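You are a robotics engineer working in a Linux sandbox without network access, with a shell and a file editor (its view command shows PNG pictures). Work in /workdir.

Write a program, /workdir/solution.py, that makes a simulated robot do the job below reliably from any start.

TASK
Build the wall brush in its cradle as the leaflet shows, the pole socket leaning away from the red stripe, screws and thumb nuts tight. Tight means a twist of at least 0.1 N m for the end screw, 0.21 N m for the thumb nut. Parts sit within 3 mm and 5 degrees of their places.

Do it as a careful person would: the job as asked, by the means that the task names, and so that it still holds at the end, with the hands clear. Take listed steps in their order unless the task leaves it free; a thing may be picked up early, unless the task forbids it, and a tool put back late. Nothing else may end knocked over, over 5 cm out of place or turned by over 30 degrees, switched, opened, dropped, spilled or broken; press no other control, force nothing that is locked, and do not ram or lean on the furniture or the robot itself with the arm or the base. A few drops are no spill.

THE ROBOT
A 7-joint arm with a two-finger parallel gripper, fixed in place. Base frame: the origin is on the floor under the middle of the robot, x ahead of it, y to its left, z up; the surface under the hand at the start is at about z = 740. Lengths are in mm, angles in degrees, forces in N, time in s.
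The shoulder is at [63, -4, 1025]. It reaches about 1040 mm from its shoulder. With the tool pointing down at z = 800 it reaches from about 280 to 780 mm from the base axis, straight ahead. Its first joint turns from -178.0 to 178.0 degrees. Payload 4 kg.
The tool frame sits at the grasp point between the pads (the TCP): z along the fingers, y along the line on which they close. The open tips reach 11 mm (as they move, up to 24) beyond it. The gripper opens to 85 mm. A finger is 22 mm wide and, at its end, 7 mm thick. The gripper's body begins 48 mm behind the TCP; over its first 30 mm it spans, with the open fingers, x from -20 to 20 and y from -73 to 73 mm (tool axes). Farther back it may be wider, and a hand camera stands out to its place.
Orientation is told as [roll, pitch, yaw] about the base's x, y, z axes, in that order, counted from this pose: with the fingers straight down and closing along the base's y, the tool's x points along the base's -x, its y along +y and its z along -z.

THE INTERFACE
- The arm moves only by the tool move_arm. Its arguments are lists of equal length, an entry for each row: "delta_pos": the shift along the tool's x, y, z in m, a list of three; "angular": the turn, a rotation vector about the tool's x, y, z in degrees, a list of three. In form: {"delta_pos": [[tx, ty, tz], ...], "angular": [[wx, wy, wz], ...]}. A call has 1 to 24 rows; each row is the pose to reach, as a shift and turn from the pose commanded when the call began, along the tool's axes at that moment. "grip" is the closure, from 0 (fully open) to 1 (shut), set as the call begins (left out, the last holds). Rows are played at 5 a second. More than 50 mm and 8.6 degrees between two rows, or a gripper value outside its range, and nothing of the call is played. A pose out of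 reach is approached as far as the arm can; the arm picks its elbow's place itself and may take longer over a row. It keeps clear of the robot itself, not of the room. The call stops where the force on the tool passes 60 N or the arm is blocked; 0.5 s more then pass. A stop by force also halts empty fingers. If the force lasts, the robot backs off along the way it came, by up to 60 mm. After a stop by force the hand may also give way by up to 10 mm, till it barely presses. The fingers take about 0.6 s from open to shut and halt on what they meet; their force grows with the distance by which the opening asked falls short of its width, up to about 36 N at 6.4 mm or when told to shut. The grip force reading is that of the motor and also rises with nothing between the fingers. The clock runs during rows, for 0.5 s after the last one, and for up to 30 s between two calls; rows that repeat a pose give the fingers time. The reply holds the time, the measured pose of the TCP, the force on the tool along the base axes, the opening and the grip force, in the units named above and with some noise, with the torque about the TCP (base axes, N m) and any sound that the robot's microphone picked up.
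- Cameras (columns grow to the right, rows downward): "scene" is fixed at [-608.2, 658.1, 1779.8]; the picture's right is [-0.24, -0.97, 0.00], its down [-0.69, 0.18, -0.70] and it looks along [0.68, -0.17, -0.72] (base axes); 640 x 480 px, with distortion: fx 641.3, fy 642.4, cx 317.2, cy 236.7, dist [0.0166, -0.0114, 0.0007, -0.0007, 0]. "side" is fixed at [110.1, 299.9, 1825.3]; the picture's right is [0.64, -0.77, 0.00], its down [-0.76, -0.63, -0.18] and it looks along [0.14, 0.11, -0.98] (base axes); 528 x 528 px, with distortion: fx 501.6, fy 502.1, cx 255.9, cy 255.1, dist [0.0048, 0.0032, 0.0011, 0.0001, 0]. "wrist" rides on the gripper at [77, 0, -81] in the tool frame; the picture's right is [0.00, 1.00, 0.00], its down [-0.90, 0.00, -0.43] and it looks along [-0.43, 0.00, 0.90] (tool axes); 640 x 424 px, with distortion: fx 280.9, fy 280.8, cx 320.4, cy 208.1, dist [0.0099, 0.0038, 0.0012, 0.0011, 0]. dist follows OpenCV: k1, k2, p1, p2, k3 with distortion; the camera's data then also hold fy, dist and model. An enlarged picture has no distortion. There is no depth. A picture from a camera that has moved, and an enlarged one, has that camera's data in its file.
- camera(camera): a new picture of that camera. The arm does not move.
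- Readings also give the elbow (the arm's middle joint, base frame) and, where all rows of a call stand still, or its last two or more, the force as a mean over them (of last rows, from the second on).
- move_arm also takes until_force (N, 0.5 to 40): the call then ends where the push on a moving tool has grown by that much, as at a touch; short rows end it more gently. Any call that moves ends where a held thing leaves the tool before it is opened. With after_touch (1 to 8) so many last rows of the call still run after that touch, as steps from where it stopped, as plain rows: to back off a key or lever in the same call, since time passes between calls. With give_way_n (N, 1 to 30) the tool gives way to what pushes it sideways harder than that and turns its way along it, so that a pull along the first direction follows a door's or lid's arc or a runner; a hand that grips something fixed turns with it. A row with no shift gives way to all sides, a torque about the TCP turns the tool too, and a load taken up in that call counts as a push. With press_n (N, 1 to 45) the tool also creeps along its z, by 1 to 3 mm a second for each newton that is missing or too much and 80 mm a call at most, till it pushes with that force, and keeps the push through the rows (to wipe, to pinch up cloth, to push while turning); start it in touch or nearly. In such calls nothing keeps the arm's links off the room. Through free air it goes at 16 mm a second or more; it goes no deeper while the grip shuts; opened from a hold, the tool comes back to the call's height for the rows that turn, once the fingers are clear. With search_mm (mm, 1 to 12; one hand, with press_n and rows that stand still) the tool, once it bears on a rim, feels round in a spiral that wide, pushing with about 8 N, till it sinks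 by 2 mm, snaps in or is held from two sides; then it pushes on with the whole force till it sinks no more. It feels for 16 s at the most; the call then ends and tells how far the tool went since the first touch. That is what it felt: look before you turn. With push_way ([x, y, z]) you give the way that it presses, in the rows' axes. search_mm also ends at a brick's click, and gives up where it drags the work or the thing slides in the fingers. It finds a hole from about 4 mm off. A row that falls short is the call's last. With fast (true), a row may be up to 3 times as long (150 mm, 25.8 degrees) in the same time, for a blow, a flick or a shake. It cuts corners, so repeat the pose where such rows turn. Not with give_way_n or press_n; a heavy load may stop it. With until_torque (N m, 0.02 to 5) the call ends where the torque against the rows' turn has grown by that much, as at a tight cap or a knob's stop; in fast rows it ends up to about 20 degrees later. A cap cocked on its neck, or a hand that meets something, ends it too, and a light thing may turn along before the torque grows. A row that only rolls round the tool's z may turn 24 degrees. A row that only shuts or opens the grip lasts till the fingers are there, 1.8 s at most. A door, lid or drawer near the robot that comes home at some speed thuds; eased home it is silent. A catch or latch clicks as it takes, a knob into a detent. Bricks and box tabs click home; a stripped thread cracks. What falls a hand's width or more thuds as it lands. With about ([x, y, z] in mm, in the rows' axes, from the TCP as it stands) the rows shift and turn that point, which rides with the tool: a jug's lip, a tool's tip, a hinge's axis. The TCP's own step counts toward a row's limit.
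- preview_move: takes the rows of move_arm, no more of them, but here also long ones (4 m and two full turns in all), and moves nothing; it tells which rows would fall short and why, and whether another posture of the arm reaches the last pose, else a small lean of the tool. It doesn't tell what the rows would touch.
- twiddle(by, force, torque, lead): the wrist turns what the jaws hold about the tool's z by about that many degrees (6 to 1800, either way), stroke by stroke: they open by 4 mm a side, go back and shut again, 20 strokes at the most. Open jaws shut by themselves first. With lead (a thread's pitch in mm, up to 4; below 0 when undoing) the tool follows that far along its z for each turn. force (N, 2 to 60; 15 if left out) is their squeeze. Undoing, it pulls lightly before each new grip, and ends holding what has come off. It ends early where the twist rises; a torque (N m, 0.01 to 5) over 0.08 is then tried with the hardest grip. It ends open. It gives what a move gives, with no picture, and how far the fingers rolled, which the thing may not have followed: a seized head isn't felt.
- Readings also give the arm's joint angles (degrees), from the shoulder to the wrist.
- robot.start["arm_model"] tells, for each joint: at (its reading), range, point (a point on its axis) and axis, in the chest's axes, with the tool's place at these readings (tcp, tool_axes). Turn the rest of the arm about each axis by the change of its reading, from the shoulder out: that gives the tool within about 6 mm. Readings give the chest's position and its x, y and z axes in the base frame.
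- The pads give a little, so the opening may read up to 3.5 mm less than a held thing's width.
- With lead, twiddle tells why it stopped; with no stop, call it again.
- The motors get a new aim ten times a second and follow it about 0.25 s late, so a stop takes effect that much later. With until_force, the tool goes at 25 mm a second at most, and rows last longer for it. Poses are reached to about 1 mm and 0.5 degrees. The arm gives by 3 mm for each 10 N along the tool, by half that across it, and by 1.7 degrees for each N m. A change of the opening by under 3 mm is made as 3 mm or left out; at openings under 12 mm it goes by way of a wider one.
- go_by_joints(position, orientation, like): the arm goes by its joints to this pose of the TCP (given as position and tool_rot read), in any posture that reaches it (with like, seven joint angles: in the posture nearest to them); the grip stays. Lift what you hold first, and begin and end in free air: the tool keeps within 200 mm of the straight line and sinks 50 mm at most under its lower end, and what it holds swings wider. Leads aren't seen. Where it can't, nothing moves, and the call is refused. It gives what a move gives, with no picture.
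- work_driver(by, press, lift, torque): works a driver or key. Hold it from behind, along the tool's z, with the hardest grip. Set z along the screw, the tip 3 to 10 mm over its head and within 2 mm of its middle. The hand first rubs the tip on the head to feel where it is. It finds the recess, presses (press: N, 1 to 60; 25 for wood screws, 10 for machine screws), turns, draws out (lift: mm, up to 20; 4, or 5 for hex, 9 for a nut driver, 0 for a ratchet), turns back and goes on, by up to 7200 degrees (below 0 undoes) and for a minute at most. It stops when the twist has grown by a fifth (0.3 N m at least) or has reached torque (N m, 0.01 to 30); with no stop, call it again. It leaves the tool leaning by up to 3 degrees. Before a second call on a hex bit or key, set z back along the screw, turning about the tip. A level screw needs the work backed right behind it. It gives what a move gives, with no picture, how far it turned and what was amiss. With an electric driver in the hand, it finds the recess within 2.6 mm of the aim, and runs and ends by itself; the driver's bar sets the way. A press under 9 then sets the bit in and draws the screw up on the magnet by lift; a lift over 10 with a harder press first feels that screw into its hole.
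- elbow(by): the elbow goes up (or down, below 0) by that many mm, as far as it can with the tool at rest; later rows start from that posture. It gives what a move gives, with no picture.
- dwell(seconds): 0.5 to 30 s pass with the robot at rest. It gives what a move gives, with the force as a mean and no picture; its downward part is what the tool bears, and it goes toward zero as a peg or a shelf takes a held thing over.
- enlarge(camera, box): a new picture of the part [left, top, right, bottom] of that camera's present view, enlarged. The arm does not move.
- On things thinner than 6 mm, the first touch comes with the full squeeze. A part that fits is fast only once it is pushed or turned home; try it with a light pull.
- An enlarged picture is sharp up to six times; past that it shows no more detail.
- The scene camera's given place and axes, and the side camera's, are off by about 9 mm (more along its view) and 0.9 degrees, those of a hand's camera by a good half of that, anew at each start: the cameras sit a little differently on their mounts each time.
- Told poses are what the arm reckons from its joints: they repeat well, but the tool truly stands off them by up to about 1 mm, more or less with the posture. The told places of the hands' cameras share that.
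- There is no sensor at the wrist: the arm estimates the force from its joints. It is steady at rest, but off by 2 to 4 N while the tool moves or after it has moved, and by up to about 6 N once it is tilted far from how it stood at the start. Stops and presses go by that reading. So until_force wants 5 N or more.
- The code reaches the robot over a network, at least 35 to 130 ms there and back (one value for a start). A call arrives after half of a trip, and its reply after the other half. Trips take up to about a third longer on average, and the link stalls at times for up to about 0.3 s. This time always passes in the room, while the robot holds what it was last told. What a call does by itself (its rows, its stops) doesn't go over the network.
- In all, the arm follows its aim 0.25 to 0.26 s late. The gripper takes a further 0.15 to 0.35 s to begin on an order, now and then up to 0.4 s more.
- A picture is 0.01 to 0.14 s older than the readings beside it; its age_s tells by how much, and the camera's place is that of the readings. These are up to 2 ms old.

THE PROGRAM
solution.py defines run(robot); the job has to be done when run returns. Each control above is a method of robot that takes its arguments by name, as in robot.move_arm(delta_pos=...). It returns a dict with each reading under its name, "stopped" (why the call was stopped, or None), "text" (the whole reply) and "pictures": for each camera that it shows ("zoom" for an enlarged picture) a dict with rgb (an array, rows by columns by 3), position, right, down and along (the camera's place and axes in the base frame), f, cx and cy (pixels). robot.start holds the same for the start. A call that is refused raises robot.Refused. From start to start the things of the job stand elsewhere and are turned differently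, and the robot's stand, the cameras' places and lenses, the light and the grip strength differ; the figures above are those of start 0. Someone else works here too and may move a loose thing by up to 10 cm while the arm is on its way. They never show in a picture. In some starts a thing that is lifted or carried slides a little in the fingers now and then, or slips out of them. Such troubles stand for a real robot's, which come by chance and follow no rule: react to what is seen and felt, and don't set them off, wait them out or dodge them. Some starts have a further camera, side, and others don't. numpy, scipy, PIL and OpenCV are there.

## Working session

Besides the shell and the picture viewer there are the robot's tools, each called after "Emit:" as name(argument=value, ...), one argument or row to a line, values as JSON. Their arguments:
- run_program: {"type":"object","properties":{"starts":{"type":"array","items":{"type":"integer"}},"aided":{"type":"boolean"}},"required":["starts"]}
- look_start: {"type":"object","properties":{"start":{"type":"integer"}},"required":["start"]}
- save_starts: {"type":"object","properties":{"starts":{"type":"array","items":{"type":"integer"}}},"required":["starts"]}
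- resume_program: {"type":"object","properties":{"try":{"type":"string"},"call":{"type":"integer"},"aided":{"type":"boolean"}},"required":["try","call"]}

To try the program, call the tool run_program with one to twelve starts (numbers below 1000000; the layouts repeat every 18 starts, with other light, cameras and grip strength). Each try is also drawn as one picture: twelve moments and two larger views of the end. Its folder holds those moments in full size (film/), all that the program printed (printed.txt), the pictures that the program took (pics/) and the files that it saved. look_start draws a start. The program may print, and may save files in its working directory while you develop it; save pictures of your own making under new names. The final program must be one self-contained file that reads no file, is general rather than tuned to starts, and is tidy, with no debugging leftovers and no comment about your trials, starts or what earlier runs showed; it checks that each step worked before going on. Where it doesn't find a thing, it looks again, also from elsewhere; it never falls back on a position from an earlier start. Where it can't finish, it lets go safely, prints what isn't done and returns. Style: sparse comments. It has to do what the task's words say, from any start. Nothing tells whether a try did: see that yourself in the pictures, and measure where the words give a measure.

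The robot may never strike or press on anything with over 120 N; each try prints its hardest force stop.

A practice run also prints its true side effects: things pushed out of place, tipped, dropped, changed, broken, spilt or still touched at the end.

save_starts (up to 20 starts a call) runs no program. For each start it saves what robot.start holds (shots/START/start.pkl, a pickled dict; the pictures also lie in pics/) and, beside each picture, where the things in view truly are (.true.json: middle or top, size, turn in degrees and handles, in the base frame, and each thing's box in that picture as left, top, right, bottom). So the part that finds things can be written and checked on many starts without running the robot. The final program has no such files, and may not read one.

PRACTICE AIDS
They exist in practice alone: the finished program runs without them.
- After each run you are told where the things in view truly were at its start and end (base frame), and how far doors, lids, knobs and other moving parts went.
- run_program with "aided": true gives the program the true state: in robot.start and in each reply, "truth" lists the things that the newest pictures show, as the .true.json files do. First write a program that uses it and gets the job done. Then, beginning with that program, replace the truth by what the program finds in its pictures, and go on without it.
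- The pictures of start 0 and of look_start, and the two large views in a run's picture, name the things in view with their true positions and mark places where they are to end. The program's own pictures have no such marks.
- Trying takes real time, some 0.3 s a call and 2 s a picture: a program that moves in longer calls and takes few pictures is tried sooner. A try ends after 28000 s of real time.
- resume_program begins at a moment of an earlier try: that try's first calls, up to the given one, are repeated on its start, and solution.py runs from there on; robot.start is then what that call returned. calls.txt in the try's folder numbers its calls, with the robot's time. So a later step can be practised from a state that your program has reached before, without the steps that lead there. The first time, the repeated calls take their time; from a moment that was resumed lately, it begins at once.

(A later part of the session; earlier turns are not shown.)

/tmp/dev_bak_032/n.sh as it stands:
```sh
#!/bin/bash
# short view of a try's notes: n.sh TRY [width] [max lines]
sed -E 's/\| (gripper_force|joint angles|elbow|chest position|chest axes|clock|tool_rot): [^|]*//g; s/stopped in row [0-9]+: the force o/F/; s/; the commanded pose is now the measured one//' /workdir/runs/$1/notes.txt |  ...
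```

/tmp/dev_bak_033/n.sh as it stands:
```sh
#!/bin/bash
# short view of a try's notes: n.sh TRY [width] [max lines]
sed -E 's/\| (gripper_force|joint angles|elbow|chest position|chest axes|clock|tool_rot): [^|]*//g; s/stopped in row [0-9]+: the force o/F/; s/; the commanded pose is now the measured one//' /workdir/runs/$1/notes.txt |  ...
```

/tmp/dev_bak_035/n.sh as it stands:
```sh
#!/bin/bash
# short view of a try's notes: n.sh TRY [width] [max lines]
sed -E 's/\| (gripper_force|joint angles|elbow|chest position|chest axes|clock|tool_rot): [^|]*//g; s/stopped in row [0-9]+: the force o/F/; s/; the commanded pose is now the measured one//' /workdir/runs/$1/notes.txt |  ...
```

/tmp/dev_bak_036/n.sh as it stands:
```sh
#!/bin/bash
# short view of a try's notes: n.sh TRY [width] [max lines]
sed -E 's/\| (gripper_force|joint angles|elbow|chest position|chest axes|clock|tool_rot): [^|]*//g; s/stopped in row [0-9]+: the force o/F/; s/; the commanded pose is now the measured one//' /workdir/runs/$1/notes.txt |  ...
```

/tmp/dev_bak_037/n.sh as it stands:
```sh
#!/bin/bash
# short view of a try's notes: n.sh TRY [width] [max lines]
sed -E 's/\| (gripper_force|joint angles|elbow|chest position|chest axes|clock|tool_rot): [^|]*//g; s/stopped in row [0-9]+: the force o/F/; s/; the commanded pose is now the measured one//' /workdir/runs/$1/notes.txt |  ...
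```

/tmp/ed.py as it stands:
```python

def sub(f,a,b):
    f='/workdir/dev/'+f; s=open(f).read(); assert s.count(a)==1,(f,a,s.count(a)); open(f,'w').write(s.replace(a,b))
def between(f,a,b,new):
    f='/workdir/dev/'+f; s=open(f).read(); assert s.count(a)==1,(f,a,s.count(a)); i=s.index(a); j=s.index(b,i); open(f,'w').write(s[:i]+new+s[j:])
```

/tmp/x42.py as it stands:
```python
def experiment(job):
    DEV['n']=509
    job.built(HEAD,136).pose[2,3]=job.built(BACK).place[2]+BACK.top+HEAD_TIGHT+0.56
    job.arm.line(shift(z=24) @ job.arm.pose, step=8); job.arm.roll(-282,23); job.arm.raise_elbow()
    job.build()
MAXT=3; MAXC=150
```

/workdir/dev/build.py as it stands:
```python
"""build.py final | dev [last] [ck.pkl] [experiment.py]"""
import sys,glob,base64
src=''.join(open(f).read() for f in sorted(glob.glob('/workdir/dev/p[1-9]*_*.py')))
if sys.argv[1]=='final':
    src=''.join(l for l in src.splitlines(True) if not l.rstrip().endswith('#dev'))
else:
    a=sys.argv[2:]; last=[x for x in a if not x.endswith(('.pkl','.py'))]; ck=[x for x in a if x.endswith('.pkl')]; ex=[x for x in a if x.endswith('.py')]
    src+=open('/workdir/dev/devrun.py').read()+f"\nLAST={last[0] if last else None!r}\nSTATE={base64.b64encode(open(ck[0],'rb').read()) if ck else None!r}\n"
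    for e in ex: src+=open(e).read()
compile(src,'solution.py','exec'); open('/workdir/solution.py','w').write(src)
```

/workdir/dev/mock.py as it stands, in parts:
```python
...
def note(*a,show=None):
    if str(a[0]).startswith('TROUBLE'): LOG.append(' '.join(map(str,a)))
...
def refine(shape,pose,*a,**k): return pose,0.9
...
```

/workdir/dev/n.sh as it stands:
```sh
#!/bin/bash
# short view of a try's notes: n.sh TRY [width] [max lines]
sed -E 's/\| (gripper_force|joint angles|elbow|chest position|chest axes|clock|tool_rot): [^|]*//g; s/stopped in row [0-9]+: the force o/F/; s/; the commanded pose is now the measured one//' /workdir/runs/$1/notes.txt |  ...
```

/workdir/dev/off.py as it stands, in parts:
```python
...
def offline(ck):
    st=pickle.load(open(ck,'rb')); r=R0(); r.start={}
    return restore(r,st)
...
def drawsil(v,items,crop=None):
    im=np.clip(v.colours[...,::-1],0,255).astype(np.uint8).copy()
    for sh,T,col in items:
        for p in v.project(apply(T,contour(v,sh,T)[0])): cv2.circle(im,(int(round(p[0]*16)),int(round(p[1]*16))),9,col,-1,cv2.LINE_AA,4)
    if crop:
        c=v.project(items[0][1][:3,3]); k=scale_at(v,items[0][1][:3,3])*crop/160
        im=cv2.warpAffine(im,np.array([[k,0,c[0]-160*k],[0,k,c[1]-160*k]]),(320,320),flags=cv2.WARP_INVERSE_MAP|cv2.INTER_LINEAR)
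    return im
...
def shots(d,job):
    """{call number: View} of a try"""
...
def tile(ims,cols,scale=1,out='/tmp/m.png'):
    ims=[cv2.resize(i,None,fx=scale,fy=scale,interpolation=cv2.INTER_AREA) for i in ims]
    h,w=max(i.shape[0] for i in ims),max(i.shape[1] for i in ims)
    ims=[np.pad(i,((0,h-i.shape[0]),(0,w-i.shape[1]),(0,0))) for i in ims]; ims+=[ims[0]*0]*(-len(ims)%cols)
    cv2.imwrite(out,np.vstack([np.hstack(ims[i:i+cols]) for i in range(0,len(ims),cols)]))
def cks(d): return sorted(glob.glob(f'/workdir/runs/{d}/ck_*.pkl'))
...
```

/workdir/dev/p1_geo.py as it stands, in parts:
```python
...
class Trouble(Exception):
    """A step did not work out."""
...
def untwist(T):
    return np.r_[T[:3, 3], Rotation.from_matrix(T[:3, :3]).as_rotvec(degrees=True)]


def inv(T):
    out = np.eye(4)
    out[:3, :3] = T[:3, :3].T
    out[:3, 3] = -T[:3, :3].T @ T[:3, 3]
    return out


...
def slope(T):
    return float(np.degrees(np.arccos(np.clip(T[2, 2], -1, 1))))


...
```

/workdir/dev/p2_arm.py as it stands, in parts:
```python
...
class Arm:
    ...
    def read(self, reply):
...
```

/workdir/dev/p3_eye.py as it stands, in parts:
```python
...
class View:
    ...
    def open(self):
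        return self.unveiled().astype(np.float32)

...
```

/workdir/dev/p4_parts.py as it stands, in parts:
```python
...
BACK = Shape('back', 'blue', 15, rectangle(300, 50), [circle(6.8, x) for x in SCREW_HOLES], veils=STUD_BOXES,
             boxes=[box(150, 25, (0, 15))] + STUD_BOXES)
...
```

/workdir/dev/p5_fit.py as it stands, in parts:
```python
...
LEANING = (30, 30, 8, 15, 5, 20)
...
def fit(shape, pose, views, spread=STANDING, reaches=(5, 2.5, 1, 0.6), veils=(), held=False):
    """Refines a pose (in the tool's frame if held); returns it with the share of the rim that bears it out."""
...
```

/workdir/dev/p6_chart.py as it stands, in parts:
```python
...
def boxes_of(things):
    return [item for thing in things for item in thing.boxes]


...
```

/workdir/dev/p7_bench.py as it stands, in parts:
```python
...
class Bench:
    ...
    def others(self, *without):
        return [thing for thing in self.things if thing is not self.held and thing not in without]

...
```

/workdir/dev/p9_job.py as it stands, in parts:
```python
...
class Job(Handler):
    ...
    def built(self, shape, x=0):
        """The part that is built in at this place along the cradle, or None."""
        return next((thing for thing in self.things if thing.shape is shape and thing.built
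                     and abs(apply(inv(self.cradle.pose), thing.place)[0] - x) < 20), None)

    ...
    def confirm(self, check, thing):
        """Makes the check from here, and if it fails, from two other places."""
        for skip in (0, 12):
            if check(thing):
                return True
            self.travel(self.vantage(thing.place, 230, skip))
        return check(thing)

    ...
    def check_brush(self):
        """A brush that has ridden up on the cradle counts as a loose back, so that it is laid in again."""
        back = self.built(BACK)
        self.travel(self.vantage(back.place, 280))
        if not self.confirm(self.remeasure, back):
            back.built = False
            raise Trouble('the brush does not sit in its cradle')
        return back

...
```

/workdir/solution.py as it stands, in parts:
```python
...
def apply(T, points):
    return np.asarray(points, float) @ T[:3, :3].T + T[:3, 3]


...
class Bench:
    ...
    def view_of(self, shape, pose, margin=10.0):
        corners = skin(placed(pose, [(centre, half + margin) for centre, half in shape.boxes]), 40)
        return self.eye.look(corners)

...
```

```bash
cd /workdir; dev/n.sh 041_start108 150 70
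```

```text
518 bit 0.67 [ 2.7  0.1  0.  -0.  -0.  -0.7] tip [ -0.2   0.1 162.6] 
520 bit 0.76 [ 0.1  0.   0.  -0.   0.  -0.8] tip [ -0.3   0.1 162.6] 
521 head 0.84 [7.8 1.1 0.  0.  0.  0. ]
527 step 22.50 [-0.1 -1.1 -2.7] 0.56 [-0.7 -1.1  7.7] -0.20 0.08
528 step 22.50 [-0.6 -1.8 -2.8] 0.50 [-2.8 -1.5  6.3] -0.10 0.08
529 step 22.50 [-1.3 -2.6 -2.7] 0.43 [-2.  -1.3  6.8] 0.07 0.08
530 step 22.50 [-2.1 -2.1 -2.8] 0.37 [-1.4 -1.2  5. ] -0.11 0.08
531 step 22.50 [-2.5 -1.6 -3. ] 0.31 [-3.2 -0.7  6.3] -0.10 0.08
532 step 22.50 [-1.6  0.5 -2.8] 0.25 [-2.8 -0.3  3.8] 0.01 0.08
533 step 22.50 [-1.8  1.5 -2.6] 0.18 [-2.1 -0.4  6.6] -0.05 0.08
534 step 22.50 [-2.   1.7 -2.7] 0.12 [-2.1  1.5  6.1] 0.02 0.08
535 step 22.50 [-2.1  2.3 -2.7] 0.06 [-3.7  0.8  6.8] 0.09 0.08
536 step 22.50 [-1.4  3.  -2.7] 0.00 [-2.4  2.6  6. ] 0.25 0.08
537 step 12.00 [-0.7  2.8 -2.7] 0.00 [-0.2  2.3  6.8] 0.24 0.08
538 step 22.50 [-0.3  1.8 -2.8] 0.00 [-1.   3.2  6.2] 0.45 0.08
539 step 12.00 [-0.4  1.  -3.3] 0.00 [-1.5  0.6  7.2] 0.53 0.08
542 == done tightening the screw at 136 mm 905.70 2
549 sight tool block 0.99 [ 0.  -0.1 -0.   0.   0.  -0. ] 
554 bit 0.57 [-4.4 -0.  -0.  -0.  -0.  -0. ] tip [  4.1   0.1 154.1] 
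558 lower screwdriver Fn [-0.5  1.3  0.1] [-0.2  0.  -0.2 -0.2  0.3 -0.1]
561 sight tool block 0.93 [-1.   0.1 -0.   0.   0.   0.1] 
562 standing 0.57 [-3.   0.   3.2  0.1  0.4 -0. ] 
562 == done putting the screwdriver back 945.90 3
570 remeasure back 0.68 [-0.   0.3  0.   0.  -0.   0.2] 
570 plan socket (8, 16, array([  0. ,  27.9,  65.8,   0. ,  -0. , -90. ]))
574 sight socket 1.00 [-0.1 -0.7  0.  -0.  -0.   0. ] 
577 pick socket 28.80 20.70 [-1.2  0.2  1.4] [-0.2 -0.2  0.  -0.1 -0.2 -0.2]
579 hold socket 1.00 [-0.3  0.3  0.7 -0.1 -0.  -0.1] 1.00 [-0.3  0.4  0.8 -0.1 -0.1 -0. ] 
583 hold socket 1.00 [ 0.  -0.   0.1  0.1 -0.   0. ] 1.00 [ 0.   0.   0.1  0.3 -0.   0. ] 
584 remeasure back 0.56 [ 5.  -2.6 -0.   0.  -0.  -0.9] 
588 lower socket Fn [-0.2  0.3 -0.6] [-0.4  1.5 24.5  0.2  0.1 -0.3]
589 stopped stopped in row 2: it sank and bears again, or is held from two sides
589 feel clock: 996.8 | position: [343.1, 495.4, 883.6] | the tool went since the first touch: [-4.6, 3.5, -12.8] | stopped in row 2: it sank and bear
591 hold socket 0.22 [ 0.1 -0.  -5.  -0.1  0.1  1.3] 1.00 [ 1.8 -3.1  2.4 -1.6 -3.8 -4.6] 
595 lower socket Fn [-1.1 -0.5 -2.4] [ 0.1  0.4 20.4  0.  -0.3  0.3]
596 stopped stopped in row 2: it sank and bears again, or is held from two sides
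596 feel clock: 1006.9 | position: [349.1, 492.7, 871.1] | the tool went since the first touch: [1.3, -0.8, -18.7] | stopped in row 2: it sank and bea
599 remeasure socket 1.00 [ 1.  -1.   0.  -0.   0.  -0.1] 
599 == done the socket 1010.80 4
599 END ['the thumb nut at -54 mm', 'tightening the thumb nut at -54 mm']
```

```bash
cd /workdir; grep -h 'remeasure back' runs/03[67]_start1*/notes.txt | awk '{print $4}' | sort | uniq -c | tr '\n' ';'; cat > /tmp/t43.py <<'E'
exec(open('/workdir/dev/off.py').read())
import multiprocessing
d='041_start108'; job=offline([c for c in cks(d) if '0562' in c][0]); S=shots(d,job); print(list(S.files))
back=job.built(BACK); veils=boxes_of(job.others(back,job.cradle))
def test(v,back,veils):
    p,s=fit(BACK,back.pose,[v],(2,2,.05,.02,.02,.6),(4,2,1,.6),veils)
    q,t=fit(BACK,back.pose,[v],LEANING,(9,7,5,2.5,1,.6),veils)
    return p,q,f'{s:.2f} {untwist(inv(back.pose)@p)} | {t:.2f} {untwist(inv(back.pose)@q)}'
ims=[]
for n in (570,584):
    v=S[n]; p,q,txt=test(v,back,veils); print(n,txt); ims.append(drawsil(v,[(BACK,p,(0,255,0)),(BACK,q,(0,0,255))]))
tile(ims,2)
def one(d):
    try:
        c=[l for l in open(f'/workdir/runs/{d}/notes.txt') if 'done the back' in l][0].split()[0]
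        job=offline([k for k in cks(d) if f'ck_{int(c):04d}' in k][-1]); b=job.built(BACK)
        return d+' '+test(shots(d,job)[int(c)],b,boxes_of(job.others(b,job.cradle)))[2]
    except Exception as e: return f'{d} {e!r}'
with multiprocessing.Pool(4) as P:
    for o in P.imap(one,[os.path.basename(p) for p in sorted(glob.glob('/workdir/runs/03[67]_start1*'))]): print(o)
E
python3 /tmp/t43.py
```

```text
      1 0.11;      1 0.12;      1 0.13;      1 0.14;      1 0.30;      1 0.31;      1 0.48;      1 0.49;      1 0.71;      2 0.73;      1 0.74;      3 0.75;      1 0.76;      3 0.77;      2 0.78;      2 0.79;      2 0.80;      1 0.81;      1 0.82;      1 0.83;      3 0.84;      5 0.85;      1 0.86;      2 0.88;      4 0.89;      3 0.90;      3 0.91;      1 0.92;      1 0.94;      2 0.95;      1 0.97;      2 0.98;     15 0.99;     24 1.00;[518, 520, 521, 549, 554, 561, 562, 570, 574, 579, 583, 584, 591, 599]
570 0.68 [-0.   0.3  0.   0.  -0.   0.2] | 0.88 [ 5.5  0.6  3.5  2.5 -1.8  0. ]
584 0.48 [ 5.  -2.2 -0.   0.  -0.  -0.7] | 0.52 [ 4.  -0.9  3.  -0.  -1.9  0.1]
036_start110 1.00 [ 0.  0. -0.  0.  0. -0.] | 1.00 [ 0.1 -0.  -0.1 -0.   0.1 -0. ]
036_start113 0.99 [ 0.  0. -0.  0. -0.  0.] | 0.99 [-0.2  0.1 -0.1  0.3 -0.2  0. ]
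036_start116 0.99 [-0.  0.  0. -0. -0.  0.] | 0.99 [ 0.2  0.   0.4  0.1  0.2 -0. ]
036_start118 1.00 [-0.  0. -0.  0. -0. -0.] | 1.00 [ 0.1  0.1 -0.5  0.3  0.1 -0. ]
036_start121 0.98 [ 0.  0. -0. -0.  0.  0.] | 0.98 [ 0.2 -0.  -0.2 -0.1  0.1  0. ]
036_start123 1.00 [ 0.  0. -0.  0. -0.  0.] | 1.00 [ 0.   0.  -0.8  0.1  0.3 -0. ]
036_start124 0.99 [-0. -0.  0.  0.  0. -0.] | 0.99 [ 0.1  0.   0.1  0.1  0.1 -0. ]
037_start108 0.99 [ 0.  0. -0.  0.  0. -0.] | 0.99 [-0.2  0.  -0.4  0.1 -0.3  0. ]
037_start109 0.99 [ 0.  0. -0.  0.  0.  0.] | 0.99 [-0.3  0.1 -0.4  0.3 -0.2 -0. ]
037_start111 1.00 [-0. -0. -0. -0.  0.  0.] | 1.00 [ 0.  -0.  -0.2 -0.  -0.   0. ]
037_start112 1.00 [-0.  0. -0.  0.  0. -0.] | 1.00 [ 0.1  0.1 -0.3  0.3 -0.  -0. ]
037_start114 0.99 [-0.  0. -0.  0. -0.  0.] | 0.99 [-0.3  0.  -0.2  0.2 -0.3  0. ]
037_start115 0.99 [ 0. -0. -0. -0.  0. -0.] | 1.00 [ 0.1 -0.  -0.5 -0.1 -0.1  0. ]
037_start117 1.00 [ 0. -0.  0.  0. -0.  0.] | 1.00 [-0.1  0.1  0.1  0.3 -0.1  0. ]
037_start119 0.99 [-0. -0. -0.  0.  0.  0.] | 0.99 [ 0.3  0.   0.   0.2  0.2 -0. ]
037_start120 0.99 [-0. -0. -0. -0.  0.  0.] | 0.99 [ 0.3 -0.1 -0.2 -0.3  0.1 -0. ]
037_start122 0.99 [-0. -0. -0. -0. -0.  0.] | 0.99 [ 0.5 -0.  -1.  -0.1 -0.1 -0. ]
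037_start125 0.99 [ 0.  0. -0. -0.  0.  0.] | 0.99 [ 0.3 -0.  -0.3 -0.1  0.1  0. ]
037_start134 0.99 [-0. -0. -0.  0. -0.  0.] | 0.99 [-0.2 -0.  -0.1 -0.  -0.2  0. ]
```

View /tmp/m.png

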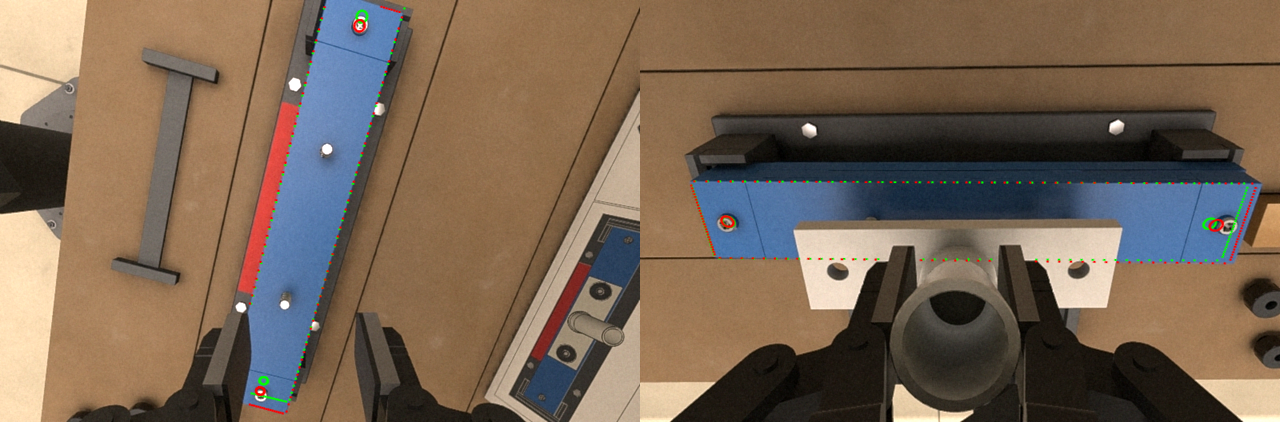

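```bash
cd /workdir; cat > /tmp/e44.py <<'E'
exec(open('/tmp/ed.py').read())
sub('p9_job.py','''        if not self.confirm(self.remeasure, back):
            back.built = False
            raise Trouble('the brush does not sit in its cradle')
''','''        pose, share = refine(BACK, back.pose, [self.view_of(BACK, back.pose)], spread=LEANING)
        note('brush', share, untwist(inv(back.pose) @ pose), show=(self.eye.last, BACK, pose))  #dev
        if (share > 0.6 and slope(pose) > 1.2) or not self.confirm(self.remeasure, back):
            back.pose, back.built = pose, False
            raise Trouble('the brush does not sit in its cradle')
''')
E
python3 /tmp/e44.py; grep -n -A3 'def slope' dev/p1_geo.py; timeout 200 python3 dev/mock.py 0 0 && python3 dev/build.py dev "the socket" runs/037_start108/ck_0418_11.pkl /tmp/x42.py && python3 -c "import ast;ast.parse(open('solution.py').read())" && echo built
```

```text
75:def slope(T):
76-    return float(np.degrees(np.arccos(np.clip(T[2, 2], -1, 1))))
77-
78-
0 0 [] 1280 635 11s
built
```

Emit:
resume_program(
  try="037_start108",
  call=509,
  aided=false,
)

```text
start 108: the program ran to its end; ended at 1018 s after 96 calls; force stops 0; side effects: none; picture: runs/042_start108/film.png
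truly, at the start (base frame, mm): brush frame middle [269.0, 416.0, 756.0], turned -97.0 degrees; vinyl bristle block middle [109.0, 766.0, 764.0], turned -71.0 degrees; concrete bristle block middle [152.0, 620.0, 764.0], turned 30.0 degrees; grout bristle block middle [74.0, 546.0, 764.0], turned -140.0 degrees; concrete bristle block middle [70.0, 640.0, 764.0], turned -22.0 degrees; vinyl bristle block middle [269.0, 762.0, 764.0], turned -131.0 degrees; brush back middle [448.0, 543.0, 758.0], turned -29.0 degrees; pole socket middle [657.0, 241.0, 788.0], turned 66.0 degrees; end screw middle [378.0, 308.0, 744.0], turned 86.0 degrees; thumb nut middle [424.0, 222.0, 749.0], turned -158.0 degrees; end screw middle [504.0, 199.0, 744.0], turned -138.0 degrees; thumb nut middle [402.0, 162.0, 749.0], turned 50.0 degrees; frame rest middle [237.0, 378.0, 746.0], turned -45.0 degrees
truly, at the end (base frame, mm): brush frame middle [329.0, 471.0, 786.0], turned -45.0 degrees; brush back middle [328.0, 472.0, 810.0], turned -45.0 degrees; pole socket middle [339.0, 482.0, 855.0], turned -45.0 degrees; end screw middle [233.0, 568.0, 798.0], turned 107.0 degrees; thumb nut middle [424.0, 222.0, 749.0], turned -158.0 degrees; end screw middle [425.0, 375.0, 798.0], turned 109.0 degrees; thumb nut middle [402.0, 162.0, 749.0], turned 50.0 degrees; frame rest middle [237.0, 378.0, 746.0], turned -45.0 degrees; screw block middle [481.0, 269.0, 749.0], turned -45.0 degrees; leaflet middle [512.0, 756.0, 873.0], turned -48.0 degrees; cross screwdriver middle [556.0, 121.0, 841.0], turned 51.0 degrees; tool block middle [557.0, 123.0, 775.0], turned 51.0 degrees
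the socket: the brush does not sit in its cradle
Not done: the thumb nut at -54 mm
```

```bash
cd /workdir; dev/n.sh 042_start108 150 70 | grep -v step
```

```text
518 bit 0.67 [ 2.7  0.  -0.  -0.   0.   0. ] tip [ -0.2   0.1 162.6] 
520 bit 0.79 [ 0.1  0.   0.  -0.  -0.  -0.7] tip [ -0.3   0.1 162.6] 
521 head 0.69 [ 7.4 -0.2  0.   0.   0.   0. ]
539 == done tightening the screw at 136 mm 902.70 2
545 sight tool block 0.95 [-0.  0. -0.  0.  0.  0.] 
550 bit 0.52 [ 0.9  0.1 -0.  -0.   0.   0.8] tip [ -1.2   0.2 153.9] 
554 lower screwdriver None [0.3 2.6 6.2] [ 0.5 -0.6 -0.2 -0.2 -0.  -0. ]
557 sight tool block 0.92 [ 0.  0. -0.  0. -0. -0.] 
558 standing 0.56 [-2.7 -0.4  3.5  0.   0.  -0. ] 
558 == done putting the screwdriver back 941.80 3
564 brush 0.78 [ 5.4 -0.1  3.5  2.7 -1.6 -0.1]
564 TROUBLE the socket the brush does not sit in its cradle 
565 == done recovery 958.60 3
565 plan back (0, 16, array([ 0. ,  0. , 22.9,  0. ,  0. ,  0. ]))
568 sight back 0.85 [ 1.3 -0.2  0.  -0.  -0.   0.1] 
571 pick back 50.40 21.00 [-1.   2.1 -0.6] [ 0.6 -0.  -0.5 -0.1 -0.1 -0.2]
573 hold back 1.00 [-0.  -0.3  0.4 -0.  -0.  -0.2] 1.00 [-0.  -0.3  0.5  0.1 -0.1 -0.2] 
575 hold back 1.00 [ 0.  -0.   0.2  0.  -0.1  0. ] 1.00 [-0.  -0.   0.2 -0.  -0.1  0. ] 
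579 lower back None [-0.8 -1.2  2.1] [ 0.5  0.3  0.3  0.2 -0.  -0.2]
582 remeasure back 0.92 [-1.2 -0.6 -0.   0.  -0.  -0.2] 
584 remeasure back 0.91 [-0.  0. -0.  0. -0. -0.] 
584 == done the back 985.50 4
586 brush 0.79 [-1.9  0.1  1.   0.5 -0.8 -0. ]
587 remeasure back 0.89 [-0.2 -0.1 -0.   0.  -0.  -0. ] 
587 plan socket (8, 16, array([  0. ,  27.9,  65.8,   0. ,  -0. , -90. ]))
590 sight socket 0.99 [-0.3 -0.7  0.  -0.   0.   0.1] 
593 pick socket 28.80 21.00 [-1.3  0.5 -0.6] [ 0.4 -0.4  0.  -0.2 -0.2  0.2]
595 hold socket 1.00 [-0.3  0.3  0.7 -0.   0.   0.3] 1.00 [-0.3  0.3  0.8 -0.1  0.   0.3] 
598 hold socket 1.00 [-0.  -0.   0.1  0.1  0.   0. ] 1.00 [-0.   0.   0.1  0.3  0.   0. ] 
599 remeasure back 0.84 [ 0.6  0.1  0.   0.  -0.  -0.1] 
602 lower socket None [-0.6  0.6  6.1] [ 0.2  0.   1.   0.  -0.1  0.4]
605 remeasure socket 0.75 [ 0.5 -0.7  0.   0.   0.   0.2] 
605 == done the socket 1018.10 6
605 END ['the thumb nut at -54 mm', 'tightening the thumb nut at -54 mm']
```

```bash
cd /workdir; cat > /tmp/e45.py <<'E'
exec(open('/tmp/ed.py').read())
between('p9_job.py','''        pose, share = refine(BACK, back.pose, [self.view_of''','''            back.pose, back.built = pose, False''','''        veils, edge = boxes_of(self.others(back, self.cradle)), BACK.edges[:, :3]
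        pose, share = refine(BACK, back.pose, [self.view_of(BACK, back.pose)], veils, LEANING)
        rise = (apply(pose, edge) - apply(back.pose, edge))[:, 2].max()
        note('brush', share, rise, untwist(inv(back.pose) @ pose), show=(self.eye.last, BACK, pose))  #dev
        if (share > 0.6 and rise > 5.5) or not self.confirm(self.remeasure, back):
''')
E
python3 /tmp/e45.py; cat > /tmp/t44.py <<'E'
exec(open('/workdir/dev/off.py').read())
for d,ck,n in (('041_start108','0562',570),('042_start108','0558',564),('042_start108','0584',586)):
    job=offline([c for c in cks(d) if ck in c][0]); S=shots(d,job); back=job.built(BACK)
    veils, edge = boxes_of(job.others(back, job.cradle)), BACK.edges[:, :3]
    pose, share = refine(BACK, back.pose, [S[n]], veils, LEANING)
    print(n,share,(apply(pose, edge) - apply(back.pose, edge))[:, 2].max())
E
python3 /tmp/t44.py; timeout 200 python3 dev/mock.py 0 0 && python3 dev/build.py dev && python3 -c "import ast;ast.parse(open('solution.py').read())" && echo built; grep -n -E "^MAXT|^LAST|^STATE|def experiment" solution.py | cut -c1-60
```

```text
570 0.8787878787878788 9.125399127979335
564 0.8740157480314961 9.189537632006818
586 0.8968253968253969 0.8029388395144679
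0 0 [] 1280 635 12s
built
2203:LAST=None
2204:STATE=None
```

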